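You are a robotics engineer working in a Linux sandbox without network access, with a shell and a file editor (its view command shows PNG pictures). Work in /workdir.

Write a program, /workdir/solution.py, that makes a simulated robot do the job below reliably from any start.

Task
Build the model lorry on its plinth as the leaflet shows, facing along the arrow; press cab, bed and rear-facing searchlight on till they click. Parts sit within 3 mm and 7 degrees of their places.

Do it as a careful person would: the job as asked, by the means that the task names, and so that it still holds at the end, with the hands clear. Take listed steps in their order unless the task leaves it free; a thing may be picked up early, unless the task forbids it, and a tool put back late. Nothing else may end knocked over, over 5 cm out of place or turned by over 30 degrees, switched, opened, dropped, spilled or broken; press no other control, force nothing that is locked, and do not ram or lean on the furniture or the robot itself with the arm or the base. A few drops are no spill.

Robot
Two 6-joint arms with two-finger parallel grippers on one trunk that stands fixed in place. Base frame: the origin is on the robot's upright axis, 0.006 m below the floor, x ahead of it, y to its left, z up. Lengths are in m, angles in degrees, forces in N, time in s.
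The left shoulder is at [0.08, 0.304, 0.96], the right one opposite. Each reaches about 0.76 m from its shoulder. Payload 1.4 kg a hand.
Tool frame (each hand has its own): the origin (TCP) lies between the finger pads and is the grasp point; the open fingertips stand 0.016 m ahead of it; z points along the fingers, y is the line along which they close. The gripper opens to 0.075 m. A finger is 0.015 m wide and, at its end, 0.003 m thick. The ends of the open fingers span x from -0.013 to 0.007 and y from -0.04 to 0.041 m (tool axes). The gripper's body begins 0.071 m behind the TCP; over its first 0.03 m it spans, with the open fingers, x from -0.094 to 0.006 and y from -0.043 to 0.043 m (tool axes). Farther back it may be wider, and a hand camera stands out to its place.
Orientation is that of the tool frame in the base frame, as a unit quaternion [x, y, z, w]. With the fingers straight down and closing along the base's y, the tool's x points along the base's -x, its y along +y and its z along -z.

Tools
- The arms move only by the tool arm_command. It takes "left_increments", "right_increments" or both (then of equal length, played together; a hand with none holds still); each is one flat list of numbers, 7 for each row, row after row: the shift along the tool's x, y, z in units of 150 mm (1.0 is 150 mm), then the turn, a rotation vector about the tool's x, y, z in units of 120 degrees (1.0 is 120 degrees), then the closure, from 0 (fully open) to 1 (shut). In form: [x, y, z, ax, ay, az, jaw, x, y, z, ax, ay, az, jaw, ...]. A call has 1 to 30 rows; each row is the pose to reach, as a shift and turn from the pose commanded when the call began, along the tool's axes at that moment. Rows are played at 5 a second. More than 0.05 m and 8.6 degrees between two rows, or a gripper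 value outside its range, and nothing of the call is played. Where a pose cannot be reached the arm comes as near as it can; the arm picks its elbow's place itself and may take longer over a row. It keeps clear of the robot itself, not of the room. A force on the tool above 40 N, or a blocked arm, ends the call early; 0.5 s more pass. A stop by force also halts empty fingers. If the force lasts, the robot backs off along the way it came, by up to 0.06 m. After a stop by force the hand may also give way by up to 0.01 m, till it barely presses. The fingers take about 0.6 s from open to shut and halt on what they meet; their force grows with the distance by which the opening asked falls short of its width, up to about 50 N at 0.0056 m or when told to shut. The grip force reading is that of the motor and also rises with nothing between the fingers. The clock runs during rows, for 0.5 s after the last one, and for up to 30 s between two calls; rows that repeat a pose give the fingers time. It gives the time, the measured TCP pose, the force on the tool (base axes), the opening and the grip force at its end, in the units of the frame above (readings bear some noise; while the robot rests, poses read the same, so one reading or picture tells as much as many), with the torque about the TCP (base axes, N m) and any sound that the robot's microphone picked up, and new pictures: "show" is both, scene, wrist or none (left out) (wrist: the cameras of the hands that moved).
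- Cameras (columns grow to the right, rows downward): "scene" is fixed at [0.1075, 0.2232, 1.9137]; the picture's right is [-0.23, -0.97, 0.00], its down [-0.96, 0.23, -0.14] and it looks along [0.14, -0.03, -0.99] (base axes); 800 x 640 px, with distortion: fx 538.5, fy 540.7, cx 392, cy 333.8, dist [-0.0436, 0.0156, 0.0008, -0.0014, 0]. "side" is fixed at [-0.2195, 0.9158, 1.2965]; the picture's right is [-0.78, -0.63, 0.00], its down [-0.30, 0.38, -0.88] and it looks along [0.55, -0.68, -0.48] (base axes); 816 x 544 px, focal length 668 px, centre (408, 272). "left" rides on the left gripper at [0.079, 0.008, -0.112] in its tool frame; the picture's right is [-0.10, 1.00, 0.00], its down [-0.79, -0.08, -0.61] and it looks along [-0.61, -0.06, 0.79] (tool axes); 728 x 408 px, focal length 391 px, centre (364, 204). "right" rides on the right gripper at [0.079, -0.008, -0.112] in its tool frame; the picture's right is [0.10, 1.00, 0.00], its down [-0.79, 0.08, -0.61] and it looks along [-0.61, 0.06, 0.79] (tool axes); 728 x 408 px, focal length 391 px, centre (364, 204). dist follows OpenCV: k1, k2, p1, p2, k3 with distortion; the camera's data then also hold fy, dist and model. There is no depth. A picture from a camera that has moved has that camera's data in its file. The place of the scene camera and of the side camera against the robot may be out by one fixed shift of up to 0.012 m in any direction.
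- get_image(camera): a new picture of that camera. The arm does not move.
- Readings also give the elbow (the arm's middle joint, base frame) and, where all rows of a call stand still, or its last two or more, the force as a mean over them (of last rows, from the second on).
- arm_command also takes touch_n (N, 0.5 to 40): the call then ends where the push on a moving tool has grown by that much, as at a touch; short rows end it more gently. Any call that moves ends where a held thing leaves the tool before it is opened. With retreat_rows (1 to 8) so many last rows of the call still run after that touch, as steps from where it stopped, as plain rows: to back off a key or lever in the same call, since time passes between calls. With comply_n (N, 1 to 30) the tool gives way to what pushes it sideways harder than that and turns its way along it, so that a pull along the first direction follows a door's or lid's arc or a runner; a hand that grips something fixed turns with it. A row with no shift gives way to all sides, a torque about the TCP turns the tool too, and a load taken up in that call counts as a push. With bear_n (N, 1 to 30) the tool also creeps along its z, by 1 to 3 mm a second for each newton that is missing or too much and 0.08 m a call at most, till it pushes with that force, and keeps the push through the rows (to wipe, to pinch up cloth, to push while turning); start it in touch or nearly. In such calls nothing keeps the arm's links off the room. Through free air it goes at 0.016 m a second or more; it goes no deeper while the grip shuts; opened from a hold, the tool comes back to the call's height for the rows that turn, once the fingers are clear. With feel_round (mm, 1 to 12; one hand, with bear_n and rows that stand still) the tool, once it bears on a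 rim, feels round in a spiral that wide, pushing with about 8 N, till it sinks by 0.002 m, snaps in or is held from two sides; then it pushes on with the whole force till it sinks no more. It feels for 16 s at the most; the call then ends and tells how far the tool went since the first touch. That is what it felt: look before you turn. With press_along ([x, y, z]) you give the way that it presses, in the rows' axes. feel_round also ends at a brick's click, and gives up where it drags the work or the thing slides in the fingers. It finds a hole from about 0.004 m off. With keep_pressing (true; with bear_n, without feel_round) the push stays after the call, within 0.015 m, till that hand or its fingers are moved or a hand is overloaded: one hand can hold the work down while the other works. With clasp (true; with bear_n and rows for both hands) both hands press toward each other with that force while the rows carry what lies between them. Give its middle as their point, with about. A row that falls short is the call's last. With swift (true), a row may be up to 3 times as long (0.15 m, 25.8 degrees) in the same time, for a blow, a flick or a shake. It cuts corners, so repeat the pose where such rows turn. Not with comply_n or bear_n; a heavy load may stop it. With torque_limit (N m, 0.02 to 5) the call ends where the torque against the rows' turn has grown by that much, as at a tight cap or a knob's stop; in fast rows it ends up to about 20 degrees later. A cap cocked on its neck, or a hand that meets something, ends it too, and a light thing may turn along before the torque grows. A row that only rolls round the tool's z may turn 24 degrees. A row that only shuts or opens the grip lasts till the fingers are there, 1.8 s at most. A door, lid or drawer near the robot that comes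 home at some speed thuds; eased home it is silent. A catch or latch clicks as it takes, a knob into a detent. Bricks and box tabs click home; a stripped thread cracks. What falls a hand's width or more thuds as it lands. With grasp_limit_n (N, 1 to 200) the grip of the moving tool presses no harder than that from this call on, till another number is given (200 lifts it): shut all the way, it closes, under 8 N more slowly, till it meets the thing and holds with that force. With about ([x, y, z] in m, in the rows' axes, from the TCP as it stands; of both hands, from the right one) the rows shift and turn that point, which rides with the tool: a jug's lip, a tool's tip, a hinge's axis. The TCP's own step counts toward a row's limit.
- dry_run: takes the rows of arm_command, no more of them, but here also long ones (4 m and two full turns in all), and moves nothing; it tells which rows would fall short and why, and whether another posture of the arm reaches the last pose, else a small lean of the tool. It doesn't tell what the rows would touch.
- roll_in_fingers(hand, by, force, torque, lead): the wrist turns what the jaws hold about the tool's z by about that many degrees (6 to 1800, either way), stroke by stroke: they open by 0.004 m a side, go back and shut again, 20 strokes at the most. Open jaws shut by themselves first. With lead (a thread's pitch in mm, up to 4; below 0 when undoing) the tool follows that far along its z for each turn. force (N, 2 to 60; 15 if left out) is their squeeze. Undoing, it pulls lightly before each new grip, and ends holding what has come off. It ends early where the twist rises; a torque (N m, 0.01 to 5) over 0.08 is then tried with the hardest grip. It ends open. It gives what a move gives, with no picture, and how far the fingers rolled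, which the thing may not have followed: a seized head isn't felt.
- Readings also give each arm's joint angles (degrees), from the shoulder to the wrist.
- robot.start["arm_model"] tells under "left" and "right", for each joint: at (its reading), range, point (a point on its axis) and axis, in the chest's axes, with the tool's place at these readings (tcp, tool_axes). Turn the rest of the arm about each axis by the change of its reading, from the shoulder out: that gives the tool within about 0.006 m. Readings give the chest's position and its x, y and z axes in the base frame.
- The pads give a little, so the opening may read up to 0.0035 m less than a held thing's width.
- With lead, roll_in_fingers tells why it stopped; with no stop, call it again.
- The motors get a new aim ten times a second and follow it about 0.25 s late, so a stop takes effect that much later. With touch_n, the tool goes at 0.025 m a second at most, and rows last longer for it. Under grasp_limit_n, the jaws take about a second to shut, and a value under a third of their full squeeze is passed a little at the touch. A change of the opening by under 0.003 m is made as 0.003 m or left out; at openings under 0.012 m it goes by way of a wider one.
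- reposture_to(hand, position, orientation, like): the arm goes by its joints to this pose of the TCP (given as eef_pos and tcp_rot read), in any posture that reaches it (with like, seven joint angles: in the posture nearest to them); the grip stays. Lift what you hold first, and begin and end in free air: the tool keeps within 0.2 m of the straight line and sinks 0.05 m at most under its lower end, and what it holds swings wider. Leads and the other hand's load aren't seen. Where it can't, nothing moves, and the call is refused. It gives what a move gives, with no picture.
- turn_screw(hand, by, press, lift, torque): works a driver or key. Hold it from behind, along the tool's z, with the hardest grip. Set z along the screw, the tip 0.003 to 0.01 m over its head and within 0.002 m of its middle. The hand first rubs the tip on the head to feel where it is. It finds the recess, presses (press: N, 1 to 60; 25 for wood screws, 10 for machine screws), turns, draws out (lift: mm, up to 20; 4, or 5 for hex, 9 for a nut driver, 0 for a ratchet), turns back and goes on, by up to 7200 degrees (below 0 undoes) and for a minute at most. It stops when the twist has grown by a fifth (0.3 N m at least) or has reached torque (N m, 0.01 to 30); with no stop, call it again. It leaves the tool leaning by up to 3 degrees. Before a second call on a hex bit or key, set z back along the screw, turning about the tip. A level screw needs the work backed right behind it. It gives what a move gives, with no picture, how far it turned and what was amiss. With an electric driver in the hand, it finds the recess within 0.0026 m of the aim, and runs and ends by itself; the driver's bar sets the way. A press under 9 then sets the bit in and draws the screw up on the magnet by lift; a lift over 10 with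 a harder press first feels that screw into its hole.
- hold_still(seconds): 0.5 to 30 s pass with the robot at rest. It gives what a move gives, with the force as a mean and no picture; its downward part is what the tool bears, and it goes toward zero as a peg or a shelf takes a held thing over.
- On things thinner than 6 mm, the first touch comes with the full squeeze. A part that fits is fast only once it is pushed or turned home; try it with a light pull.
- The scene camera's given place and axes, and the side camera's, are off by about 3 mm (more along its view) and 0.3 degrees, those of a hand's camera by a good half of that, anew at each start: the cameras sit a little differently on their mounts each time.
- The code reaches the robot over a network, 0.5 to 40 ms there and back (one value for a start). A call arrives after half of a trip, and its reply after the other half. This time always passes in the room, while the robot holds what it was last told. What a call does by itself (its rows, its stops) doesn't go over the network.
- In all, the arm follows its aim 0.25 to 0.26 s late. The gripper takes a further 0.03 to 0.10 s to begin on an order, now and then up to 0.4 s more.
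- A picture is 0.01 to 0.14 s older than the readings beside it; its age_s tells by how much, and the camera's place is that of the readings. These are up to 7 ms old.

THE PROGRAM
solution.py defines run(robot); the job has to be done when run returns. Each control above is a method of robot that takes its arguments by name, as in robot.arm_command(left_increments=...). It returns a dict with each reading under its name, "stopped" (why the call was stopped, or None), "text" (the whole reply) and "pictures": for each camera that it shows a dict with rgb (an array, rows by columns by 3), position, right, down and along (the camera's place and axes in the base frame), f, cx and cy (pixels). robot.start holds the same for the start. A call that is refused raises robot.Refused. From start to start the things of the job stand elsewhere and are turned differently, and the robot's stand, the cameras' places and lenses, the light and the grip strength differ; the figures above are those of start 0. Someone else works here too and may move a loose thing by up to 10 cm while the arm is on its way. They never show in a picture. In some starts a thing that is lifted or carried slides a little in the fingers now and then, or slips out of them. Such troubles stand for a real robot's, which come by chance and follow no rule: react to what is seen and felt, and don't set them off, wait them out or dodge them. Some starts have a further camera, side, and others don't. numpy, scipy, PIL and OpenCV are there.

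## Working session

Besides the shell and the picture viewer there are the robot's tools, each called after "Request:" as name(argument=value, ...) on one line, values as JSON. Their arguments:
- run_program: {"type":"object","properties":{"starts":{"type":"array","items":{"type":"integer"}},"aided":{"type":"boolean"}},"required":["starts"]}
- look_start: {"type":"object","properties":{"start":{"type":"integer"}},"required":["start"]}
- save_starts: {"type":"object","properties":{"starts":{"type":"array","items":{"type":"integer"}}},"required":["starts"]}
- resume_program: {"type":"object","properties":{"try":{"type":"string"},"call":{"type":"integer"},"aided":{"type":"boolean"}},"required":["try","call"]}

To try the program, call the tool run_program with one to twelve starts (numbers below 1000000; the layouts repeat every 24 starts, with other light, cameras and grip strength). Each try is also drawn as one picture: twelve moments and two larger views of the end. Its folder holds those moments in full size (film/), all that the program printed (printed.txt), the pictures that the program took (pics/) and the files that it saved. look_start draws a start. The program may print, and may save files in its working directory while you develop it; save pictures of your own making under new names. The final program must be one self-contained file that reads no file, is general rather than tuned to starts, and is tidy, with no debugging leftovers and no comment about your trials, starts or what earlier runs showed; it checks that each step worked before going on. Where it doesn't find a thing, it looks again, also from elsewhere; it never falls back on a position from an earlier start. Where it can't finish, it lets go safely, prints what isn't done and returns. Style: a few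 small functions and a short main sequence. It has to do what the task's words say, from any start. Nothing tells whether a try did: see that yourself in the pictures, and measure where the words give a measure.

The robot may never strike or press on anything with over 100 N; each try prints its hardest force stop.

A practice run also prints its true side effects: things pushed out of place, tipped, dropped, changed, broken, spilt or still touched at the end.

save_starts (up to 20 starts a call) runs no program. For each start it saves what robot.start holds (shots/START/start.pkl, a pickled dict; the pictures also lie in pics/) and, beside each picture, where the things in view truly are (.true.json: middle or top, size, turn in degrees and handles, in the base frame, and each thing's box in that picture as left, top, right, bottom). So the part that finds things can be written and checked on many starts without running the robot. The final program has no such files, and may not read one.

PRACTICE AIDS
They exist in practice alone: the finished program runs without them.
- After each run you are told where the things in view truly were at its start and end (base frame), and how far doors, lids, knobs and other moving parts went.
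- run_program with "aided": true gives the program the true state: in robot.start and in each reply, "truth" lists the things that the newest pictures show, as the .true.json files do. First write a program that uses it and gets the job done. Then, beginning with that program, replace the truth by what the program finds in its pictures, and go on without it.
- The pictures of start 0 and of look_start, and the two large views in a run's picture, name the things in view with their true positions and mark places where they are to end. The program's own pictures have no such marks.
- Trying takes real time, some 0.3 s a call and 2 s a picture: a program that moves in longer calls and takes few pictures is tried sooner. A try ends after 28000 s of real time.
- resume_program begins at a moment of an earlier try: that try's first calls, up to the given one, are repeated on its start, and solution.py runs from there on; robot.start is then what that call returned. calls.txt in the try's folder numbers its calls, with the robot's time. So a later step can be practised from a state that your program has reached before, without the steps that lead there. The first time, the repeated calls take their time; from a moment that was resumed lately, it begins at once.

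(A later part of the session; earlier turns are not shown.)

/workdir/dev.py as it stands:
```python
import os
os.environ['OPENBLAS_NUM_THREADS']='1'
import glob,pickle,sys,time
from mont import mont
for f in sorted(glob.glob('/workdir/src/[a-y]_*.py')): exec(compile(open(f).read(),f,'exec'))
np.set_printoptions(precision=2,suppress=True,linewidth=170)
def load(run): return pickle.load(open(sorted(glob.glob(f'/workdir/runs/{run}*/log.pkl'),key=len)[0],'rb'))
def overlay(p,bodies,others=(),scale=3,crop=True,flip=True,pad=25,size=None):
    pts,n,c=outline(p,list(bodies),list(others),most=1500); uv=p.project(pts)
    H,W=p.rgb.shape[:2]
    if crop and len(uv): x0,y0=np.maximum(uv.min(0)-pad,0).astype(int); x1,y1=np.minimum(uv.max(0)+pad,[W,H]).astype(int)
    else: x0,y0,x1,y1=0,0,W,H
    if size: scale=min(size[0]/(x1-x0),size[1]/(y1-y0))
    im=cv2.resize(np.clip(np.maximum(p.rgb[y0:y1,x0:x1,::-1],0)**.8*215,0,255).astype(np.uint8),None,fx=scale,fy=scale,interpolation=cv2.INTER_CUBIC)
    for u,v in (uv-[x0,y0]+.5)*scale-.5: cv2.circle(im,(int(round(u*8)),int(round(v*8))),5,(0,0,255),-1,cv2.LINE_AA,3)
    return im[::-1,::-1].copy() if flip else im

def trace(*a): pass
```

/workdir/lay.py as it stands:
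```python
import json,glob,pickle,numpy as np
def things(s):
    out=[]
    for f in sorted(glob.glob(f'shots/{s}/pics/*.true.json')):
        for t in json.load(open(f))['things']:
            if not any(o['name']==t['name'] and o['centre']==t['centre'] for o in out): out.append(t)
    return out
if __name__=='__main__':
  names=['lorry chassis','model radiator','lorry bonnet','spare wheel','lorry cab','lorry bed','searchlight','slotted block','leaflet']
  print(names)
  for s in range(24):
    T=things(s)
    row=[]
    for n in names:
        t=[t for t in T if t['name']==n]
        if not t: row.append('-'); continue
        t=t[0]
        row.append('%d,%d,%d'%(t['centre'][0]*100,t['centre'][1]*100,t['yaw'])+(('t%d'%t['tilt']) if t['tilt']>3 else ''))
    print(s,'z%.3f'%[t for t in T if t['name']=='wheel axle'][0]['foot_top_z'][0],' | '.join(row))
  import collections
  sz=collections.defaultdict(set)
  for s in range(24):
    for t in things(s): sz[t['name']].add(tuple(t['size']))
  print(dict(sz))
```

```bash
cd /workdir && cat src/c_vision.py src/d_frames.py
```

```text
# ---------------------------------------------------------------- seeing

class Picture:
    """An image with the table scaled to white, and the pose T of its camera."""

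    def __init__(self, data, frame=None):
        axes = np.array([data["right"], data["down"], data["along"]]).T
        self.given, self.frame = pose(Rotation.from_matrix(axes).as_matrix(), 1000 * np.array(data["position"])), frame
        self.f = np.array([data["f"], data.get("fy", data["f"])])
        self.centre = np.array([data["cx"], data["cy"]]) - 0.5
        self.dist = np.array(data.get("dist", np.zeros(5)), float)
        rgb = np.asarray(data["rgb"], np.float32)
        few = cv2.blur(rgb, (5, 5))[::6, ::6].reshape(-1, 3)
        pale = few[few.min(1) >= 0.86 * few.max(1)]
        pale = pale[np.argsort(pale.sum(1))] if len(pale) > 100 else few[np.argsort(few.sum(1))]
        pale = pale[pale.sum(1) >= 0.75 * pale[int(0.93 * len(pale))].sum()]
        self.rgb = rgb / np.maximum(np.median(pale, 0), 1)

    @property
    def T(self):
        return self.frame.T if self.frame else self.given

    @property
    def eye(self):
        return self.T[:3, 3]

    def distort(self, p):
        k1, k2, p1, p2, k3 = self.dist
        x, y, r2 = p[..., 0], p[..., 1], (p * p).sum(-1)
        gain = 1 + r2 * (k1 + r2 * (k2 + r2 * k3))
        return np.stack([x * gain + 2 * p1 * x * y + p2 * (r2 + 2 * x * x),
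                         y * gain + 2 * p2 * x * y + p1 * (r2 + 2 * y * y)], -1)

    def project(self, points):
        p = apply(inv(self.T), points)
        p = p[..., :2] / np.maximum(p[..., 2:], 1)
        return (self.distort(p) if self.dist.any() else p) * self.f + self.centre

    def rays(self, pixels):
        p = seen = (np.asarray(pixels, float) - self.centre) / self.f
        for _ in range(4 * self.dist.any()):
            p = p + seen - self.distort(p)
        rays = np.concatenate([p, np.ones_like(p[..., :1])], -1) @ self.T[:3, :3].T
        return rays / norm(rays, axis=-1, keepdims=True)

    def on_level(self, pixels, z):
        rays = self.rays(pixels)
        return self.eye + rays * (z - self.eye[2]) / np.minimum(rays[..., 2:], -1e-3)

    def inside(self, pixels, margin=4):
        return ((pixels > margin) & (pixels < np.array(self.rgb.shape[1::-1]) - 1 - margin)).all(-1)

    def sample(self, pixels):
        return cv2.remap(self.rgb, pixels.astype(np.float32), None, cv2.INTER_CUBIC, borderMode=cv2.BORDER_REPLICATE)


def tone(rgb):
    """Brightness and two hues, scaled so that one material varies by about 1 in each."""
    r, g, b = np.moveaxis(np.log(np.maximum(rgb, 0) + 0.1), -1, 0)
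    return np.stack([(r + g + b) / 0.9, (r - g) / 0.09, (r + g - 2 * b) / 0.28], -1).astype(np.float32)


def likeness(a, b):
    d = (a - b) ** 2
    return 16 / (4 + d[..., 0] + d[..., 1] + d[..., 2]) ** 2


class Search:
    """Matches the colours of a thing against a picture in which the other bodies are known."""

    def __init__(self, picture, members, others):
        self.picture, self.members, self.others = picture, members, others
        height, width = picture.rgb.shape[:2]
        grid = np.stack(np.meshgrid(np.arange(1.5, width, 4), np.arange(1.5, height, 4)), -1)
        depth, colour, _ = cast(others, picture.eye, picture.rays(grid).reshape(-1, 3))
        known = np.c_[tone(colour), np.minimum(depth, 1e4)].reshape(*grid.shape[:2], 4).astype(np.float32)
        known = cv2.resize(known, (width, height), interpolation=cv2.INTER_NEAREST)
        tones = tone(cv2.blur(picture.rgb, (3, 3)))
        self.layers = tones, likeness(tones, known[..., :3]), known[..., 3].copy()

    def sight(self, points):
        """Column, row and distance of points."""
        return np.r_[self.picture.project(points).T, [norm(points - self.picture.eye, axis=1)]]

    def at(self, sights):
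        """The tones seen there, how well the known bodies explain them, and whether the view is free."""
        u, v, distance = sights.astype(np.float32)
        seen, explained, depth = (cv2.remap(layer, u, v, cv2.INTER_NEAREST) for layer in self.layers)
        return seen, explained, depth > distance

    def pattern(self, T, count):
        """Points on the thing and on a rim around it, its tones there, and weights that are negative on the rim."""
        bodies, eye = [(shape, T @ local) for shape, local in self.members], self.picture.eye
        corners = np.concatenate([apply(B, shape.hull.points) for shape, B in bodies]) - eye
        ahead = corners.mean(0) / norm(corners.mean(0))
        flat = corners / (corners @ ahead)[:, None] - ahead
        axes = np.linalg.svd(flat - flat.mean(0), full_matrices=False)[2][:2]
        low, high = (flat @ axes.T).min(0), (flat @ axes.T).max(0)
        step = np.sqrt(np.prod(high - low) / count)
        rim = max(1.5, 0.14 * np.sqrt(count))
        grid = np.stack(np.meshgrid(*[np.arange(a - rim * step, b + rim * step, step) for a, b in zip(low, high)]), -1)
        grid += np.random.default_rng(0).uniform(-0.35, 0.35, grid.shape) * step
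        rays = (ahead + grid @ axes).reshape(-1, 3)
        rays /= norm(rays, axis=1)[:, None]
        depth, colour, which = cast(bodies, eye, rays)
        away, nearest = distance_transform_edt(which.reshape(grid.shape[:2]) < 0, return_indices=True)
        keep = away.ravel() <= rim
        nearest, on = np.ravel_multi_index(tuple(nearest), away.shape).ravel()[keep], which[keep] >= 0
        tones = tone(colour[nearest])
        contrast = 1.05 - likeness(tones, tone(TABLE))
        return eye + rays[keep] * depth[nearest, None], tones, np.where(on, 0.6 / contrast[on].sum(), -0.4 / contrast[~on].sum())

    def sights(self, points, T, steps):
        points = np.r_[points, T[None, :3, 3]]
        here = self.sight(points)
        slide = np.stack([self.sight(points + axis) - here for axis in (X, Y, Z)], -1)
        motion = np.dstack([slide, np.cross(points - T[:3, 3], slide), here[..., None]])
        motion = (motion[:, :-1] - motion[:, -1:]).transpose(0, 2, 1)
        return np.c_[steps, np.ones(len(steps))] @ motion + self.sight(T[:3, 3] + steps[:, :3])[..., None]

    def scores(self, pattern, T, steps):
        """How well the pattern matches after each step; about 0 for no match, 1 at best."""
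        points, tones, weights = pattern
        seen, explained, visible = self.at(self.sights(points, T, steps))
        return ((likeness(seen, tones) - explained) * visible) @ weights

    def polish(self, T):
        fit = Fit(self.picture, self.members, T, lying(3, 5), self.others, (8, 6, 3))
        return fit.T, (0.4 + 0.6 * fit.score) * self.scores(self.pattern(fit.T, 900), fit.T, np.zeros((1, 6)))[0]

    def climb(self, T, cov, tries=500):
        """The best pose within the uncertainty, and its score."""
        pattern, random = self.pattern(T, 260), np.random.default_rng(0)
        root = np.linalg.cholesky(cov + 1e-10 * np.eye(6)).T
        best = np.zeros((1, 6))
        for width in (1.2, 0.5, 0.25, 0.1):
            trials = np.r_[best, best[random.integers(len(best), size=tries)] + width * random.normal(size=(tries, 6))]
            scores = self.scores(pattern, T, trials @ root)
            order = np.argsort(0.002 * (trials ** 2).sum(1) - scores)
            best = trials[order[:8]]
        return nudged(T, best[0] @ root), scores[order[0]]

    def sweep(self, rest, spots, count):
        """The likeliest poses of a thing that lies as `rest` on one of the spots, turned any way."""
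        tile = 0.45 * norm(spots.mean(0) - self.picture.eye)
        tiles = np.unique(((spots - spots.mean(0)) / tile).round(), axis=0, return_inverse=True)[1].ravel()
        found, size = [], self.members[0][0].hull.radius
        yaws = np.linspace(0, 360, int(max(18, size / 4)), endpoint=False)
        for some, yaw in itertools.product((spots[tiles == k] for k in range(tiles.max() + 1)), yaws):
            T = shift(*some.mean(0)) @ turn(Z, yaw) @ rest
            scores = self.scores(self.pattern(T, max(70, size)), T, np.c_[some - some.mean(0), 0 * some])
            found += [(scores[k], yaw, some[k]) for k in np.argsort(-scores)[:12] if scores[k] > 0.05]
        kept = []
        for _, yaw, spot in sorted(found, key=lambda f: -f[0]):
            same_place = [abs((yaw - a + 180) % 360 - 180) for a, s in kept if norm(spot - s) < size]
            if len(same_place) < 5 and min(same_place, default=180) > 50:
                kept.append((yaw, spot))
            if len(kept) == count:
                break
        return [shift(*spot) @ turn(Z, yaw) @ rest for yaw, spot in kept]


class LeafletSearch(Search):
    """Matches the leaflet by how dark its print is in each square of the page."""

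    def pattern(self, T, count):
        ink = np.array([list(row) for row in LEAFLET_INK.split()], float)
        squares = [(286.4 - 21.2 * row, 199.5 - 21 * column, 0) for row, column in np.ndindex(ink.shape)]
        return apply(T, squares), (ink - ink.mean()).ravel()

    def scores(self, pattern, T, steps):
        points, ink = pattern
        seen, _, visible = self.at(self.sights(points, T, steps))
        light = seen[..., 0] * visible
        light -= visible * (light.sum(1) / (visible.sum(1) + 1e-3))[:, None]
        return -light @ ink / (norm(light, axis=1) + 2) / norm(ink)

    def polish(self, T):
        T, score = self.climb(T, lying(4, 2), 100)
        return T, score ** 2


def outline(picture, bodies, others, most=700):
    """Points on the bodies' visible edges, the normals in the picture and the colours on either side."""
    edges = []
    for shape, T in bodies:
        front = shape.sides @ np.r_[apply(inv(T), picture.eye), 1] > 0
        sharp = (shape.sides[:, 0, :3] * shape.sides[:, 1, :3]).sum(1) < 0.5
        edges.append(apply(T, shape.edges[(front[:, 0] != front[:, 1]) | (front[:, 0] & sharp)]))
    edges = np.concatenate(edges)
    ends = edges - picture.eye
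    ends /= norm(ends, axis=2, keepdims=True)
    run = np.r_[0, np.cumsum(norm(ends[:, 1] - ends[:, 0], axis=1) * picture.f[0] + 1e-9)]
    at = np.interp(np.arange(0.5, run[-1], max(1.5, run[-1] / most / 3)), run, np.arange(len(run)))
    along = np.diff(edges[at.astype(int)], axis=1)[:, 0]
    points = edges[at.astype(int), 0] + along * (at % 1)[:, None]
    pixels = picture.project(points)
    keep = picture.inside(pixels)
    reach = norm(points[keep] - picture.eye, axis=1)
    keep[keep] = cast(bodies + others, picture.eye, (points[keep] - picture.eye) / reach[:, None])[0] > reach - 0.4
    points, pixels, along = points[keep], pixels[keep], along[keep]
    tangent = picture.project(points + 0.1 * along / norm(along, axis=1)[:, None]) - pixels
    normal = tangent[:, ::-1] * (1, -1) / (norm(tangent, axis=1)[:, None] + 1e-12)
    beside = np.concatenate([pixels - 1.2 * normal, pixels + 1.2 * normal])
    colours = cast(bodies + others, picture.eye, picture.rays(beside))[1].reshape(2, -1, 3)
    keep = norm(tone(colours[0]) - tone(colours[1]), axis=1) > 0.7
    return points[keep], normal[keep], colours[:, keep]


def edge_scores(picture, pixels, normal, colours, reach):
    """How well each place along the normals matches the expected edge, and the exact offsets of the peaks."""
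    steps = np.arange(-reach - 2, reach + 3)
    line = pixels[:, None] + steps[:, None] * normal[:, None]
    aside = (normal[:, ::-1] * (1, -1))[:, None]
    seen = sum(picture.sample(line + k * aside) for k in (-1, 0, 1)) / 3
    change = colours[1] - colours[0]
    size = norm(change, axis=1)[:, None]
    slope = np.einsum("nkc,nc->nk", seen[:, 2:] - seen[:, :-2], change / size)
    a, b, c = slope[:, :-2], slope[:, 1:-1], slope[:, 2:]
    tones = tone(seen)
    match = [0.15 + 0.85 * likeness(t, tone(k)[:, None]) for t, k in zip((tones[:, :-4], tones[:, 4:]), colours)]
    score = np.clip((b - 0.015) / (0.35 * size + 0.03), 0, 1) * match[0] * match[1] * ((b >= a) & (b > c))
    return score, steps[2:-2] + np.clip((c - a) / np.maximum(2 * (2 * b - a - c), 1e-6), -0.5, 0.5)


def edge_motion(picture, points, normal, pivot):
    """Pixels that each edge point moves along its normal for a step about the pivot."""
    here = picture.project(points)
    slide = np.stack([((picture.project(points + 0.1 * axis) - here) * normal).sum(1) * 10 for axis in (X, Y, Z)], 1)
    return np.c_[slide, np.cross(points - pivot, slide)]


class Fit:
    """Refines the pose T of rigidly joined (shape, pose in T) members from the edges in a picture."""
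    TRIALS = np.random.default_rng(1).normal(size=(1500, 6)) * np.linspace(0, 1.3, 1500)[:, None] ** 0.5

    def __init__(self, picture, members, guess, cov, others=(), reaches=(10, 4), start=None):
        self.T, self.cov, self.score, self.count = guess if start is None else start, cov, 0.0, 0
        self.info = np.zeros((6, 6))
        for reach in reaches:
            points, normal, colours = outline(picture, [(s, self.T @ T) for s, T in members], list(others))
            if len(points) < 12:
                self.score = 0.0
                return
            score, offset = edge_scores(picture, picture.project(points), normal, colours, reach)
            J = edge_motion(picture, points, normal, self.T[:3, 3])
            step = self.best_trial(J, score, cov, reach) if reach > 5 else np.zeros(6)
            self.descend(J, score, offset, step, between(guess, self.T), np.linalg.inv(cov), reach)

    def best_trial(self, J, score, cov, reach):
        trials = self.TRIALS @ np.linalg.cholesky(cov).T
        J, score = J[::len(J) // 250 + 1], score[::len(J) // 250 + 1]
        trials *= min(1, 0.6 * reach / np.std(J @ trials.T))
        wide = cv2.GaussianBlur(cv2.dilate(np.pad(score, ((0, 0), (4, 4))), np.ones((1, 3))), (7, 1), 1.2)
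        index = np.clip(np.rint(trials @ J.T).astype(int) + reach + 4, 0, 2 * reach + 8)
        return trials[wide[np.arange(len(J)), index].sum(1).argmax()]

    def descend(self, J, score, offset, step, strayed, prior, reach):
        rows = np.arange(len(J))
        for width in np.geomspace(min(reach / 2.5, 3), 0.8, 8):
            miss = offset - (J @ step)[:, None]
            vote = score / (1 + (miss / width) ** 2) ** 2
            best = vote.argmax(1)
            weight = vote[rows, best] * min(1, 300 / len(J))
            self.info = (J.T * weight) @ J
            self.cov = np.linalg.inv(self.info + prior)
            step = self.cov @ ((J.T * weight) @ offset[rows, best] - prior @ strayed)
        self.T, self.count = nudged(self.T, step), len(J)
        self.score = np.minimum(3 * (score / (1 + (miss / 1.2) ** 4)).max(1), 1).mean()


# ---------------------------------------------------------------- what is known, and how well

class Belief:
    """One Kalman filter over the poses of all things, the cameras' mounts and the arms' errors."""

    def __init__(self):
        self.cov, self.frames = np.zeros((0, 0)), []

    def add(self, cov):
        self.cov = block_diag(self.cov, cov)
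        return slice(len(self.cov) - len(cov), len(self.cov))

    def fade(self, slot, kept, cov):
        self.cov[slot] *= kept
        self.cov[:, slot] *= kept
        self.cov[slot, slot] += cov

    def relative(self, frame, other):
        """How the errors move a frame as seen from another, and the covariance of that step."""
        H = frame.motion(frame.T[:3, 3]) - other.motion(frame.T[:3, 3])
        return H, H @ self.cov @ H.T

    def absorb(self, H, info, pull, noise):
        gain = self.cov @ H.T @ np.linalg.inv(np.eye(len(H)) + info @ (H @ self.cov @ H.T + noise))
        self.cov -= gain @ info @ H @ self.cov
        self.cov = (self.cov + self.cov.T) / 2
        for frame in self.frames:
            frame.correct(gain @ pull)


class Frame:
    """An uncertain pose that rides on a parent frame."""

    def __init__(self, belief, parent, local, cov):
        self.belief, self.parent, self.local, self.slot = belief, parent, local, belief.add(cov)
        belief.frames.append(self)

    @property
    def carrier(self):
        return self.parent.T if self.parent else SAME

    @property
    def T(self):
        return self.carrier @ self.local

    def motion(self, pivot):
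        H = self.parent.motion(pivot) if self.parent else np.zeros((6, len(self.belief.cov)))
        H[:, self.slot] += lever(pivot - self.T[:3, 3]) @ np.kron(np.eye(2), self.carrier[:3, :3])
        return H

    def correct(self, errors):
        self.local = nudged(self.local, errors[self.slot])

    def loosen(self, cov):
        self.belief.fade(self.slot, 1, cov)

    def attach(self, parent, T, cov):
        self.parent, self.local = parent, inv(parent.T) @ T
        self.belief.fade(self.slot, 0, cov)


class Thing(Frame):
    """A thing of some kind; it has no parent while its place is unknown."""

    def __init__(self, belief, kind):
        super().__init__(belief, None, SAME, np.zeros((6, 6)))
        self.kind, self.shape, self.name = kind, kind.shape, kind.name

    @property
    def centre(self):
        return apply(self.T, self.shape.hull.centre)
```

```bash
cd /workdir && cat src/e_arm.py src/f_bench.py src/h_look.py x1.py
```

```text
# ---------------------------------------------------------------- the arms

LIMITS = np.radians([[-148, -88, 14, -88, -88, -118], [148, 118, 175, 88, 88, 118]])
AXES = (2, 1, 1, 1, 0, 2)
LINKS = np.array([(0, 0, 0), (20, 0, 0), (0, 0, 264), (-60, 0, 245), (0, 0, 74), (0, 0, 0)], float)
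TCP = np.array([44, 0, 166.4])
FINGER_SECTIONS = [(16, (-7, 5), 3), (0, (-17, 6), 7), (-28, (-38, 7), 12), (-55, (-90, 8), 22), (-69, (-98, 8), 23)]
FINGERS = [Shape([Solid([(x, s * y, z) for z, xs, thick in ends for x in xs for y in (0, thick)], BLACK)
                  for ends in zip(FINGER_SECTIONS, FINGER_SECTIONS[1:])]) for s in (1, -1)]
HAND = Shape([box((-94, 8), both(48), (-84, -63), BLACK), lathe([(30, -197), (30, -84)], BLACK, shift(-44), 8),
              box((-20, 75), both(10), (-127, -118), BLACK),
              box(both(11), both(19), both(11), BLACK, shift(87.5, 0, -124) @ turn(Y, -38))])
LIMBS = {1: Shape([box(both(40), both(45), (-40, 304), WHITE)]),
         2: Shape([box((-98, -24), both(38), (-10, 280), WHITE), box((-98, 40), both(45), (-40, 70), BLACK)]),
         3: Shape([box((-85, 32), both(36), (-32, 106), BLACK)])}
STAND = Shape([box((-80, 158), both(445), (795, 862), BLACK), box((-85, 5), both(45), (862, 1500), BLACK)]
              + [box(both(42, 60), both(42, y), (862, 960), BLACK) for y in both(300)])


def link_poses(base, joints):
    """Poses of the six links and of the tool, for any array of joint angles."""
    T, poses = shift(*base), []
    for k, axis in enumerate(AXES):
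        step = np.tile(shift(*LINKS[k]), joints.shape[:-1] + (1, 1))
        a, b = (axis + 1) % 3, (axis + 2) % 3
        step[..., a, a] = step[..., b, b] = np.cos(joints[..., k])
        step[..., b, a], step[..., a, b] = np.sin(joints[..., k]), -np.sin(joints[..., k])
        T = T @ step
        poses.append(T)
    return poses + [T @ shift(*TCP)]


def joints_for(base, tools):
    """Joint angles with the elbow up for any array of tool poses; out of reach, the elbow is past its limit."""
    wrist = tools[..., :3, 3] - tools[..., :3, :3] @ TCP - base
    swing = np.arctan2(wrist[..., 1], wrist[..., 0])
    cos, sin = np.cos(swing)[..., None], np.sin(swing)[..., None]
    out, across = cos * tools[..., 0, :3] + sin * tools[..., 1, :3], cos * tools[..., 1, :3] - sin * tools[..., 0, :3]
    pitch = np.arctan2(-out[..., 2], -tools[..., 2, 2]) + np.pi
    r = norm(wrist[..., :2], axis=-1) - LINKS[1, 0] - LINKS[4, 2] * np.sin(pitch)
    z = wrist[..., 2] - LINKS[4, 2] * np.cos(pitch)
    upper, fore = LINKS[2, 2], norm(LINKS[3])
    bend = np.arccos(np.clip((r * r + z * z - upper ** 2 - fore ** 2) / (2 * upper * fore), -1, 1))
    shoulder = np.arctan2(r, z) - np.arctan2(fore * np.sin(bend), upper + fore * np.cos(bend))
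    elbow = bend - np.arctan2(LINKS[3, 0], LINKS[3, 2])
    return np.stack([swing, shoulder, elbow, pitch - shoulder - elbow, -np.arcsin(np.clip(across[..., 2], -1, 1)),
                     np.arctan2(across[..., 0], across[..., 1])], -1)


def leeway(joints):
    """Degrees by which each joint stays inside its range."""
    return np.degrees(np.minimum(joints - LIMITS[0], LIMITS[1] - joints))


class Trouble(Exception):
    """A step did not work."""


class Arm(Frame):
    """The frame is the tool's true pose: the read joints, their learnt errors, and a little slack."""
    SLACK = spread(0.7, 0.14)
    SUBSETS = np.array(list(itertools.product((0, 1), repeat=6)))[1:]

    def __init__(self, belief, robot, side):
        super().__init__(belief, None, SAME, self.SLACK)
        self.robot, self.side, self.outward = robot, side, 1 if side == "left" else -1
        self.base = np.array([60, 300 * self.outward, 960.0])
        self.error_slot = belief.add(np.diag(np.radians([2.2] * 6 + [0.35] * 6 + [0.01, 0.06, 0.06, 0.3, 0.3, 0.3, 0.08]) ** 2))
        self.errors = np.r_[np.zeros(18), np.radians(-0.1)]
        self.friction, self.bias = np.radians([0.25, 1.4, 0.9, 0.65, 0.65, 0.6]), np.zeros(6)
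        self.read, self.swung, self.jaw = None, 0.0, 0.0
        self.note(robot.start)
        self.aim = self.read
        mount = inv(link_poses(self.base, self.read)[-1]) @ Picture(robot.start["pictures"][side]).T
        self.camera = Frame(belief, self, mount, spread((1.6, 1.2, 2.2), 0.2))

    def error_terms(self, read):
        """How the errors of zero, of scale, of sag under weight and of play in the swing change the angles."""
        links = np.array(link_poses(self.base, read))
        places, axes = links[:, :3, 3], links[range(6), :3, AXES]
        middles, weights = (places[:-1] + places[1:]) / 2, (0, 14, 10, 4.5, 4, 7.5)
        torque = [np.cross(Z, weights[k:] @ (middles[k:] - places[k])) @ axes[k] / 1000 for k in range(6)]
        return np.c_[np.eye(6), np.diag(read - (0, 0.5, 1.4, 1, 0, 0)), np.diag(torque), self.swung * np.eye(6)[0]]

    def jacobian(self, joints, pivot):
        links = np.array(link_poses(self.base, joints)[:6])
        axes = links[range(6), :3, AXES]
        return np.c_[np.cross(axes, pivot - links[:, :3, 3]), axes].T

    def note(self, reply):
        """Takes in the readings, with the joint angles refined by the finer reading of the tool."""
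        get = lambda name: np.array(reply[f"{self.side}_{name}"])
        mirror = np.array([-self.outward, 1, 1, 1, -self.outward, -self.outward])
        read = np.radians(get("joint angles")[[0, 1, 3, 4, 5, 6]] - (0, 0, 0, 0, 90, 0)) * mirror
        tool = pose(Rotation.from_quat(get("tcp_rot")).as_matrix(), 1000 * get("eef_pos"))
        J = self.jacobian(read, tool[:3, 3])
        weighted = J.T @ np.linalg.inv(spread(0.13, 0.045))
        read += np.linalg.solve(weighted @ J + np.eye(6) / np.radians(0.035) ** 2, weighted @ between(link_poses(self.base, read)[-1], tool))
        moved = np.zeros(6) if self.read is None else np.degrees(read - self.read)
        kept = np.exp(-(norm(moved) + 0.3) / 50)
        self.local = nudged(SAME, kept * between(SAME, self.local))
        self.belief.fade(self.slot, kept, (1 - kept ** 2) * self.SLACK)
        self.swung = np.clip(self.swung + moved[0] / 0.1, -1, 1)
        self.read, self.gap, self.force = read, 1000 * float(get("finger_gap")), get("wrist_force")
        self.terms = self.error_terms(read)
        self.correct(np.zeros(len(self.belief.cov)))

    def correct(self, errors):
        super().correct(errors)
        self.errors = self.errors + errors[self.error_slot]
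        self.joints = self.read + self.terms @ self.errors
        self.links = link_poses(self.base, self.joints)

    @property
    def carrier(self):
        return self.links[-1]

    def motion(self, pivot):
        H = super().motion(pivot)
        H[:, self.error_slot] = self.jacobian(self.joints, pivot) @ self.terms
        return H

    def bodies(self):
        fingers = [(finger, self.T @ shift(0, s * self.gap / 2)) for finger, s in zip(FINGERS, (1, -1))]
        return fingers + [(HAND, self.T)] + [(shape, self.links[k]) for k, shape in LIMBS.items()]

    def play(self, aims):
        """Sends joint aims as rows of tool poses, with more rows where the steps are too long."""
        rows = [self.aim]
        for aim in np.clip(aims, LIMITS[0] + 0.005, LIMITS[1] - 0.005):
            mm, degrees = apart(*link_poses(self.base, np.array([rows[-1], aim]))[-1])
            rows += list(np.linspace(rows[-1], aim, int(max(mm / 42, degrees / 7.5, np.abs(aim - rows[-1]).max() / 0.14)) + 2)[1:])
        for first in range(0, len(rows) - 1, 30):
            tools = link_poses(self.base, np.array(rows[first:first + 31]))[-1]
            steps = [np.r_[T[:3, 3] / 150, np.degrees(rotvec(T)) / 120, self.jaw] for T in inv(tools[0]) @ tools[1:]]
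            reply = self.robot.arm_command(**{f"{self.side}_increments": np.ravel(steps).tolist()})
            self.note(reply)
            self.aim = self.read if reply["stopped"] else rows[first + len(steps)]
            if reply["stopped"]:
                raise Trouble(f"the {self.side} arm was stopped: {reply['stopped']}")
        return reply

    def follow(self, path):
        """Leads the joints along true angles, each one ahead by what its friction holds back."""
        reads = np.array([a - self.error_terms(a + self.read - self.joints) @ self.errors for a in path])
        ways = np.tanh(np.diff(np.r_[[self.read], reads], axis=0) / np.radians(0.08))
        self.play(reads + self.bias + ways * self.friction)

    def glide(self, goal, step=10):
        """Moves the tool along a straight line."""
        start, way = self.T, between(self.T, goal)
        count = int(max(norm(way[:3]), 150 * norm(way[3:])) / step) + 1
        path = joints_for(self.base, np.array([nudged(start, way * (k + 1) / count) for k in range(count)]) @ inv(self.local))
        if leeway(path).min() < -4:
            raise Trouble(f"the {self.side} arm does not reach")
        self.follow(path)

    def open_to(self, gap):
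        self.jaw = float(np.clip(1 - gap / WIDEST, 0, 1))
        self.play([self.aim])


# ---------------------------------------------------------------- the bench

SIDE_BOARD, TAIL_BOARD = board("side board", 100), board("tail board", 67)
MODEL_ERROR = spread(0.12, 0.08)


class Bench:
    """The robot and the things on its table."""

    def __init__(self, robot):
        self.robot, self.belief = robot, Belief()
        self.arms = [Arm(self.belief, robot, side) for side in ("left", "right")]
        self.overhead = Frame(self.belief, None, Picture(robot.start["pictures"]["scene"]).T, spread(7, 0.3))
        self.table = Frame(self.belief, None, shift(0, 0, 740), spread((0, 0, 12), 0))
        kinds = [plinth(), leaflet(), bottle(), chassis(), bed(), block(), cab(), spare(), *[axle()] * 3, bonnet(),
                 radiator(), searchlight(), SIDE_BOARD, SIDE_BOARD, TAIL_BOARD]
        self.things = [Thing(self.belief, kind) for kind in kinds]
        self.ground = None

    def all(self, name):
        return [thing for thing in self.things if thing.name == name]

    def __getitem__(self, name):
        return self.all(name)[0]

    def bodies(self, without=()):
        things = [(thing.shape, thing.T) for thing in self.things if thing.parent and thing not in without]
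        return things + [(STAND, SAME)] + [body for arm in self.arms if arm not in without for body in arm.bodies()]

    def snap(self, arm=None):
        name = arm.side if arm else "scene"
        data = self.robot.get_image(camera=name)["pictures"][name]
        trace("snap", self, name)
        return Picture(data, arm.camera if arm else self.overhead)

    def group(self, thing):
        """The shapes to look for, which for the block include its boards, and all other bodies."""
        boards = [t for t in self.things if t.parent is thing and thing.name == "slotted block"]
        return [(thing.shape, SAME)] + [(t.shape, t.local) for t in boards], self.bodies([thing] + boards)

    def see(self, picture, thing, least=0.6):
        """Measures a thing near where it is expected; tells whether it was there."""
        members, others = self.group(thing)
        H, cov = self.belief.relative(thing, picture.frame)
        cov = cov + 4 * MODEL_ERROR
        blur = np.sqrt(cov.diagonal()[:3].max() + cov.diagonal()[3:].max() * thing.shape.hull.radius ** 2)
        start, reaches = thing.T, (6, 3)
        if blur * picture.f[0] / norm(thing.centre - picture.eye) > 3:
            start, reaches = Search(picture, members, others).climb(thing.T, cov)[0], (12, 8, 4, 3)
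        fit = Fit(picture, members, thing.T, cov, others, reaches, start)
        trace("see", picture, thing, fit, others)
        if fit.score >= least:
            pull = np.linalg.solve(fit.cov, between(thing.T, fit.T))
            self.belief.absorb(H, fit.info, pull, MODEL_ERROR + 0.003 * np.diag(cov.diagonal()))
        return fit.score >= least

    def find(self, picture, thing, rests, around=None, least=0.3):
        """Searches the table, or the part of it around a point, for a thing that lies in one of these ways."""
        search = (LeafletSearch if thing.name == "leaflet" else Search)(picture, *self.group(thing))
        size = thing.shape.hull.radius
        x, y = ((60, 950), both(800)) if around is None else (both(30, c) for c in around[:2])
        step = max(5, size / 14)
        grid = np.stack(np.meshgrid(np.arange(*x, step), np.arange(*y, step), [self.table.T[2, 3]]), -1)
        spots = grid.reshape(-1, 3)
        _, explained, visible = search.at(search.sight(spots + apply(rests[0], thing.shape.hull.centre)).reshape(3, len(grid), -1))
        spots = spots[(visible & (explained < 0.85)).ravel() | (size > 200)]
        guesses = [search.climb(T, lying(step, 9), 100) for rest in rests if len(spots) for T in search.sweep(rest, spots, 12)]
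        guesses = [search.polish(T) for T, _ in sorted(guesses, key=lambda guess: -guess[1])[:4 + len(rests)]]
        T, score = max(guesses, key=lambda guess: guess[1], default=(SAME, 0))
        trace("find", picture, thing, T, score, guesses)
        if score >= least:
            thing.attach(self.table, T, lying(200, 20))
            H, _ = self.belief.relative(thing, picture.frame)
            self.belief.absorb(H, np.linalg.inv(spread((2, 2, 300), (30, 30, 3))), np.zeros(6), MODEL_ERROR)
        return score >= least


# ---------------------------------------------------------------- moving about and looking

def travel(bench, arm, joints, margin=18):
    if np.abs(joints - arm.joints).max() > 0.01:
        arm.follow(route(bench, arm, joints, margin)[::-2][::-1])


def park(bench, arm, swing=105, margin=25):
    joints = np.radians([swing * arm.outward, -15, 115, 72, 0, 0])
    if np.abs(joints - arm.joints).max() > 0.1:
        travel(bench, arm, joints, margin)


def survey(bench, picture):
    """Finds the things whose places are not known yet."""
    for thing in bench.things:
        if not thing.parent and "board" not in thing.name and bench.find(picture, thing, thing.kind.rests[:1], least=0.2):
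            for board_, y in zip(bench.things[-3:], (-36, 0, 36)) if thing.name == "slotted block" else ():
                board_.attach(thing, thing.T @ shift(0, y, 22), spread((1, 0.5, 0.3), (3, 0.3, 0.5)))


def calibrate(bench, arm):
    """Learns the arm's errors by looking at the plinth in postures that differ from one another."""
    base, used = bench["plinth"], []
    for distance in (330, 280, 240, 240, 240, 280, 280, 280):
        margin = 55 if len(used) < 2 else 30
        postures = viewpoints(bench, arm, apply(base.T, skin_of(base.kind)[::20] * (1, 1, 0)), distance,
                              lambda ahead: 3 * np.abs(ahead[:, 2] + 0.8), margin, unlike=used)
        travel(bench, arm, postures[0], margin)
        if bench.see(bench.snap(arm), base):
            used.append(arm.joints)
        if len(used) == 5:
            break
    trace("calibrated", arm.side, np.degrees(arm.errors), bench.table.T[2, 3], base.T[:3, 3])


def get_ready(bench):
    for arm in bench.arms:
        park(bench, arm, margin=50)
    survey(bench, bench.snap())
    corners = np.concatenate([apply(thing.T, thing.shape.hull.points) for thing in bench.things if thing.parent])
    bench.ground = ConvexHull(corners[:, :2]).equations
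    for arm in bench.arms:
        calibrate(bench, arm)
        park(bench, arm)


def run(robot):
    b=Bench(robot); get_ready(b)
    P=b['plinth']; arm=b.arms[0 if P.T[1,3]>0 else 1]
    G=P.T@shift(-40*(1 if P.T[1,3]<0 else 1),0,100)@turn(Z,0 if P.T[1,3]>0 else 180)@turn(X,180)
    q0=joints_for(arm.base,G); trace('q0',np.degrees(q0)); travel(b,arm,q0); arm.glide(G)
    b.see(b.snap(arm),P); rng=np.random.default_rng(int(P.T[0,3])); r0=arm.read.copy()
    def rec(tag,before,pic):
        seen=None
        if pic:
            p=b.snap(arm); f=Fit(p,[(P.shape,SAME)],P.T,spread(3,1),b.bodies([P]),(8,4,3,3)); seen=(inv(p.T)@f.T,f.cov,P.T,arm.camera.local,arm.joints,arm.local)
        trace('data',tag,before,(arm.read,arm.aim),seen,arm.side)
    for i in range(60):
        before=(arm.read,arm.aim); s=np.where(rng.normal(size=6)*.01>arm.read-r0,1,-1); m=rng.random(6)<.25
        arm.play([arm.read+s*np.where(m,arm.friction+np.radians(rng.uniform(0,.6,6)),arm.friction*rng.uniform(0,.7,6))]); rec('cam',before,True)
    for tag in ('one','two','pulse'):
      for i in range(100):
        before=(arm.read,arm.aim); s=np.where(rng.normal(size=6)*.01>arm.read-r0,1,-1); m=rng.random(6)<.6
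        A=arm.read+s*m*(arm.friction*(1.3 if tag=='pulse' else 1)+np.radians(rng.uniform(-.2,.9,6)))
        arm.play({'one':[A],'two':[(A+arm.read)/2,(3*A+arm.read)/4,A,A],'pulse':[A,arm.read]}[tag]); rec(tag,before+(A,),False)
```

```bash
cd /workdir && cat src/g_plan.py t4.py
```

```text
# ---------------------------------------------------------------- planning

FINGER_SKINS = [(Shape(f.solids[:2]).skin(6), Shape(f.solids[2:]).skin(16)) for f in FINGERS]
HAND_SKINS = [Shape([solid]).skin(20) for solid in HAND.solids]
LIMB_SKINS = {k: shape.skin(40) for k, shape in LIMBS.items()}
LIMB_SKINS[1] = LIMB_SKINS[1][LIMB_SKINS[1][:, 2] > 150]


def hand_pieces(tools, gaps):
    """The hand as (points, poses, padding) pieces."""
    pieces = [(points, tools, 4) for points in HAND_SKINS]
    for (tip, root), s in zip(FINGER_SKINS, (1, -1)):
        poses = tools.copy()
        poses[:, :3, 3] += s * np.reshape(gaps, (-1, 1)) / 2 * tools[:, :3, 1]
        pieces += [(tip, poses, 0), (root, poses, 2)]
    return pieces


def least_gaps(pieces, obstacles, floor, enough):
    """For each pose, how near the pieces come to the obstacles and the floor, up to `enough`."""
    least = np.full(len(pieces[0][1]), float(enough))
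    obstacles = [(shape, inv(T)) for shape, T in obstacles]
    for points, poses, padding in pieces:
        middle = (points.min(0) + points.max(0)) / 2
        middles, radius = poses[:, :3] @ np.r_[middle, 1], norm(points - middle, axis=1).max() + padding
        least = np.minimum(least, (poses[:, 2, :3] @ points.T).min(1) + poses[:, 2, 3] - floor - padding)
        for shape, back in obstacles:
            near = shape.hull.box_distance(apply(back, middles)) - radius < np.where(least > -8, least, -np.inf)
            if near.any():
                local = back @ poses[near]
                there = points @ local[:, :3, :3].transpose(0, 2, 1) + local[:, None, :3, 3]
                least[near] = np.minimum(least[near], shape.distance(there, least[near, None] + padding).min(1) - padding)
    return least


def clearance(bench, arm, joints, gaps, without=(), enough=30):
    """How far the arm, with what it holds, stays from everything else in each posture."""
    links = link_poses(arm.base, joints)
    held = [thing for thing in bench.things if thing.parent is arm and thing not in without]
    pieces = hand_pieces(links[-1], gaps) + [(points, links[k], 10) for k, points in LIMB_SKINS.items()]
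    pieces += [(skin_of(thing.kind), links[-1] @ thing.local, 0) for thing in held]
    return least_gaps(pieces, bench.bodies([arm, *held, *without]), bench.table.T[2, 3], enough)


@functools.cache
def skin_of(kind):
    return kind.shape.skin(10)


@functools.cache
def grips_of(kind):
    """The grips in which the hand touches the part with its pads alone."""
    tools, widths = np.array([g.tool for g in kind.grips]), np.array([g.width for g in kind.grips])
    room = np.min([least_gaps(hand_pieces(tools, widths + more), [(kind.shape, SAME)], -np.inf, 3) for more in (6, 13)], 0)
    return [Grip(g.tool, g.width, g.cost + 3 - r) for g, r in zip(kind.grips, room) if r > 0.9]


def strain(arm, tools):
    """A cost that grows toward the ends of the joints' ranges and is infinite beyond."""
    joints = joints_for(arm.base, tools)
    room = np.minimum(leeway(joints), leeway(joints - arm.errors[:6])) - (3, 4, 8, 2, 3, 5)
    return np.where(room > 0, 6 / (np.abs(room) + 2), np.inf).sum(-1)


def grip_strain(arm, tools):
    """The strain of working at these poses, with room to lift and to draw back, plus a cost for leaning."""
    cost = (np.degrees(np.arccos(np.clip(-tools[..., 2, 2], -1, 1))) / 30) ** 2
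    cost[cost > 8] = np.inf
    some = np.isfinite(cost)
    cost[some] += np.max([strain(arm, T) for T in (tools[some], shift(0, 0, 25) @ tools[some], tools[some] @ shift(0, 0, -25))], 0)
    return cost


def grip_costs(bench, thing, places, holds):
    """For each (arm, grip), the least cost of holding the thing at one of these places, and which place that is."""
    costs = np.full((len(holds), len(places)), np.inf)
    for arm in bench.arms:
        rows = np.array([k for k, hold in enumerate(holds) if hold[0] is arm], int)
        if len(rows):
            tools = places @ np.array([holds[k][1].tool for k in rows])[:, None]
            cost = grip_strain(arm, tools)
            some = np.isfinite(cost) & (cost <= cost.min(1, keepdims=True) + 4)
            gaps = np.array([holds[k][1].opening for k in rows])[np.nonzero(some)[0]]
            room = np.min([clearance(bench, arm, joints_for(arm.base, tools[some] @ shift(0, 0, -back)), gaps, [thing, *bench.arms], 15)
                           for back in (0, 25)], 0)
            cost[some] += np.where(room > 0.9, 8 / np.maximum(room, 0.9), np.inf)
            costs[rows] = np.where(some, cost, np.inf) + [[holds[k][1].cost] for k in rows]
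    return costs.min(1), places[costs.argmin(1)]


def free_places(bench, thing):
    """Poses in which the thing could stand on bare table for a while, and a cost for the unsteady or cramped ones."""
    spots = np.stack(np.meshgrid(np.arange(200, 700, 15), np.arange(-600, 600, 15), [bench.table.T[2, 3]]), -1).reshape(-1, 3)
    size = norm(np.sort(thing.shape.hull.half)[1:])
    room = np.min([shape.hull.box_distance(apply(inv(T), spots)) for shape, T in bench.bodies([thing, *bench.arms])], 0)
    room = np.minimum(room, 20 - (spots[:, :2] @ bench.ground[:, :2].T + bench.ground[:, 2]).max(1)) - size
    kept = []
    for k in np.argsort(-room):
        if room[k] > 12 and all(norm(spots[k] - spots[i]) > 50 for i in kept):
            kept.append(k)
    places, costs = [], []
    for rest in thing.kind.rests:
        extent = np.ptp(apply(rest, thing.shape.hull.points), axis=0)
        for k, yaw in itertools.product(kept if np.abs(rest[2, :3]).max() > 0.9999 else (), range(0, 360, 30)):
            places.append(shift(*spots[k]) @ turn(Z, yaw + 7 * k) @ rest)
            costs.append(0.3 * (extent[2] / extent[:2].min()) ** 2 + 30 / room[k] + norm(spots[k] - thing.centre) / 400)
    return np.array(places).reshape(-1, 4, 4), np.array(costs)


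def rough_costs(bench, thing, places):
    """Like grip_costs for every place and hold, but with the table as the only obstacle."""
    grips = grips_of(thing.kind)
    costs = np.full((len(places), len(bench.arms), len(grips)), np.inf)
    _, examples, rest = np.unique(places[:, 2].round(3), axis=0, return_index=True, return_inverse=True)
    for twin in thing.kind.twins:
        tools = twin @ np.array([grip.tool for grip in grips])
        pieces = hand_pieces((places[examples, None] @ tools).reshape(-1, 4, 4), [grip.opening for grip in grips] * len(examples))
        room = least_gaps(pieces, [], bench.table.T[2, 3], 15).reshape(len(examples), -1)[rest.ravel()]
        p, g = np.nonzero(room > 0.9)
        for k, arm in enumerate(bench.arms):
            costs[p, k, g] = np.minimum(costs[p, k, g], grip_strain(arm, places[p] @ tools[g]) + 8 / room[p, g])
    return (costs + [grip.cost + 0.3 for grip in grips]).reshape(len(places), costs.shape[1] * len(grips))


class Move:
    """An arm takes a thing that lies at `start` in a grip and brings it to `end`."""

    def __init__(self, hold, start, end, final):
        (self.arm, self.grip), self.start, self.end, self.final = hold, start, end, final


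def plan(bench, thing, goal, regrip_cost=4):
    """The first move on the easiest way to the goal, which may set the thing down to change grip or hand."""
    twins, holds = thing.kind.twins, list(itertools.product(bench.arms, grips_of(thing.kind)))
    (first, starts), (last, ends) = (grip_costs(bench, thing, T @ twins, holds) for T in (thing.T, goal))
    for rock in (-12, -8, -4, 4, 8, 12) if thing.parent is bench["slotted block"] else ():
        cost, rocked = grip_costs(bench, thing, thing.T @ shift(0, 0, -9) @ turn(X, rock) @ shift(0, 0, 9) @ twins, holds)
        better = cost + abs(rock) / 2 < first
        first[better], starts[better] = cost[better] + abs(rock) / 2, rocked[better]
    direct = (first + last).argmin()
    bound = first[direct] + last[direct]
    if bound > first.min() + last.min() + regrip_cost + 4:
        places, stay = free_places(bench, thing)
        costs = rough_costs(bench, thing, places)
        checked = {}
        while len(places) and len(checked) < 150:
            total, stops = cheapest_chain(first, costs, stay + regrip_cost, last)
            if total >= bound:
                break
            if all(stop in checked for stop in stops):
                trace("plan", thing, total, [(holds[k], places[p]) for p, k in stops])
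                return Move(holds[stops[0][1]], starts[stops[0][1]], checked[stops[0]], False)
            for p, k in set(stops) - set(checked):
                (costs[p, k],), (checked[p, k],) = grip_costs(bench, thing, places[p] @ twins, [holds[k]])
    if not np.isfinite(bound):
        raise Trouble(f"no way to bring the {thing.name} to its place")
    trace("plan", thing, bound, [(holds[direct], ends[direct])])
    return Move(holds[direct], starts[direct], ends[direct], True)


def cheapest_chain(first, costs, stay, last):
    """The cheapest way by one to three places, and the (place, hold) pairs at which it sets down and takes up."""
    best, holding, steps = (np.inf, []), first, []
    for _ in range(3):
        arriving = holding + costs
        leaving = (arriving.min(1) + stay)[:, None] + costs
        holding = leaving.min(0)
        steps.append((arriving.argmin(1), leaving.argmin(0)))
        hold, stops = (holding + last).argmin(), []
        for arrived_with, left_from in steps[::-1]:
            place = left_from[hold]
            stops = [(place, arrived_with[place]), (place, hold)] + stops
            hold = arrived_with[place]
        best = min(best, ((holding + last).min(), stops))
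    return best


def route(bench, arm, goal, margin=18):
    """Joint angles along a clear way to the goal; near its ends it may be as tight as they are."""
    start = arm.joints
    tight = np.minimum(clearance(bench, arm, np.array([start, goal]), arm.gap), margin) - 1.5
    random, best = np.random.default_rng(0), (-np.inf, None)
    for attempt in range(70):
        rise = min(attempt, 4) * 40 if attempt < 5 else random.uniform(20, 200)
        vias = []
        for end, other in ((start, goal), (goal, start)):
            aside = random.normal(size=3) * (attempt >= 5) * min(4 * attempt, 70)
            via = joints_for(arm.base, shift(*aside[:2], rise) @ link_poses(arm.base, end)[-1])
            via += (other - end) * random.uniform(0, 0.6, 6) * (random.random(6) < 0.3 * (attempt >= 12))
            vias.append(np.clip(via, LIMITS[0] + (0.1, 0.1, 0.3, 0.1, 0.1, 0.1), LIMITS[1] - 0.07) if attempt else end)
        corners = [start, *vias, goal]
        path = np.concatenate([np.linspace(a, b, int(np.abs((b - a) * (1, 1, 1, 0.7, 0.6, 0.45)).max() / 0.04) + 2)[1:]
                               for a, b in zip(corners, corners[1:])])
        places = link_poses(arm.base, np.r_[[start], path])[-1][:, :3, 3]
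        wanted = np.min([t + 0.15 * norm(places[1:] - end, axis=1) for t, end in zip(tight, places[[0, -1]])], 0)
        slack = (clearance(bench, arm, path, arm.gap, enough=margin) - np.minimum(wanted, margin)).min()
        best = max(best, (slack, path), key=lambda pair: pair[0])
        if best[0] >= -0.005 * margin * attempt:
            return best[1]
    raise Trouble(f"no clear way for the {arm.side} arm")


def viewpoints(bench, arm, points, distance, prefer, margin=20, without=(), unlike=()):
    """Postures, best first, from which the hand's camera sees the points; `prefer` gives a cost for each direction of view."""
    target, mount = points.mean(0), arm.camera.local
    choices = list(itertools.product(range(0, 360, 15), range(15, 86, 10), (-30, 0, 30)))
    ahead = np.array([turn(Z, yaw) @ turn(Y, 90 + down) @ turn(Z, 180 + roll) for yaw, down, roll in choices])
    tools = np.concatenate([shift(*target) @ ahead @ shift(0, 0, -distance * k) @ turn(Y, 25) @ shift(*-mount[:3, 3]) for k in (1, 1.3, 1.7)])
    cost = np.concatenate([prefer(ahead[:, :3, 2]) + np.abs(choices)[:, 2] / 60 + k for k in (0, 2, 5)]) + strain(arm, tools)
    joints = joints_for(arm.base, tools)
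    cost += 0.4 * np.abs(joints - arm.joints).max(1) + sum(12 * np.exp(-norm(joints - other, axis=1)) for other in unlike)
    order = np.argsort(cost)[:min(300, np.isfinite(cost).sum())]
    order = order[clearance(bench, arm, joints[order], arm.gap, enough=margin) >= margin][:40]
    others = bench.bodies([arm, *without])
    for k in order:
        eye = (tools[k] @ mount)[:3, 3]
        reach = norm(points - eye, axis=1)
        cost[k] += 6 * np.mean(cast(others, eye, (points - eye) / reach[:, None])[0] < reach - 3)
    return joints[order[np.argsort(cost[order])]]


import dev
from dev import *
from lay import things
class R: pass
G=[]
dev.trace=lambda k,*a:G.append(a)
NM={'axle':'wheel axle','chassis':'lorry chassis','bed':'lorry bed','cab':'lorry cab','bonnet':'lorry bonnet','radiator':'model radiator'}
PL={5:(490,-90,78),13:(489,64,94),14:(437,245,85),22:(545,-45,85)}
def world(s):
    r=R(); r.start=pickle.load(open(f'shots/{s}/start.pkl','rb')); b=Bench(r); p=Picture(r.start['pictures']['scene'],b.overhead); TT=things(s)
    bl=b['slotted block']
    for t,y in zip(b.things[-3:],(-36,0,36)): t.attach(bl,shift(0,y,22),lying(1,1))
    for t in b.things[:-3]:
        tr=[x for x in TT if x['name']==NM.get(t.name,t.name)]; z=b.table.T[2,3]
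        if t.name=='plinth' and s in PL: t.attach(b.table,shift(*PL[s][:2],z)@turn(Z,PL[s][2])@t.kind.rests[0],lying(1,1))
        elif t.name in('plinth','leaflet','slotted block') or not tr: b.find(p,t,t.kind.rests[:1],least=.2)
        else: x=tr[0]; TT.remove(x); t.attach(b.table,shift(x['centre'][0]*1000,x['centre'][1]*1000,z)@turn(Z,x['yaw']+180)@t.kind.rests[0],lying(1,1))
    b.ground=ConvexHull(np.concatenate([apply(t.T,t.shape.hull.points) for t in b.things if t.parent])[:,:2]).equations
    return b
if __name__=='__main__':
  for s in map(int,sys.argv[1:]):
    b=world(s); P=b['plinth'].T; C=P@shift(0,0,39.7); B=C@shift(-58); out=[]; t0=time.time()
    seq=[(t,P@shift(x,0,21)) for t,x in zip(b.all('axle'),AXLES[::-1])]+[(b['chassis'],C),(b['bonnet'],C@shift(76)),(b['radiator'],C@shift(107.6)),(b['cab'],C@shift(28.35)),(b['bed'],B),(b['spare wheel'],B@shift(-18.7,0,23.7))]
    seq+=[(t,B@shift(2.7,y,30.7)) for t,y in zip(b.all('side board'),(-40.2,40.2))]+[(b['tail board'],B@shift(-54.1,0,30.7)@turn(Z,90)),(b['searchlight'],B@shift(23.5,0,32.1))]
    for t,g in seq:
        if t.parent:
          try:
            m=plan(b,t,g); _,c,ch=G[-1]; lean=lambda T:np.degrees(np.arccos(-T[2,2].clip(-1,1))); h=ch[-1][0]
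            out.append('%s %s%d/%d'%(t.name[:3],''.join(x[0][0].side[0] for x in ch[:1]+ch[1::2]),c,lean((m.end if m.final else grip_costs(b,t,g@t.kind.twins,[h])[1][0])@h[1].tool)+.5))
          except Trouble as e:
            H=list(itertools.product(b.arms,grips_of(t.kind))); out.append(t.name[:3]+' FAIL%.0f,%.0f'%tuple(grip_costs(b,t,T@t.kind.twins,H)[0].min() for T in (t.T,g)))
        t.attach(b['plinth'],g,lying(1,1))
    print(s,'%ds'%(time.time()-t0),' '.join(out),flush=True)
```

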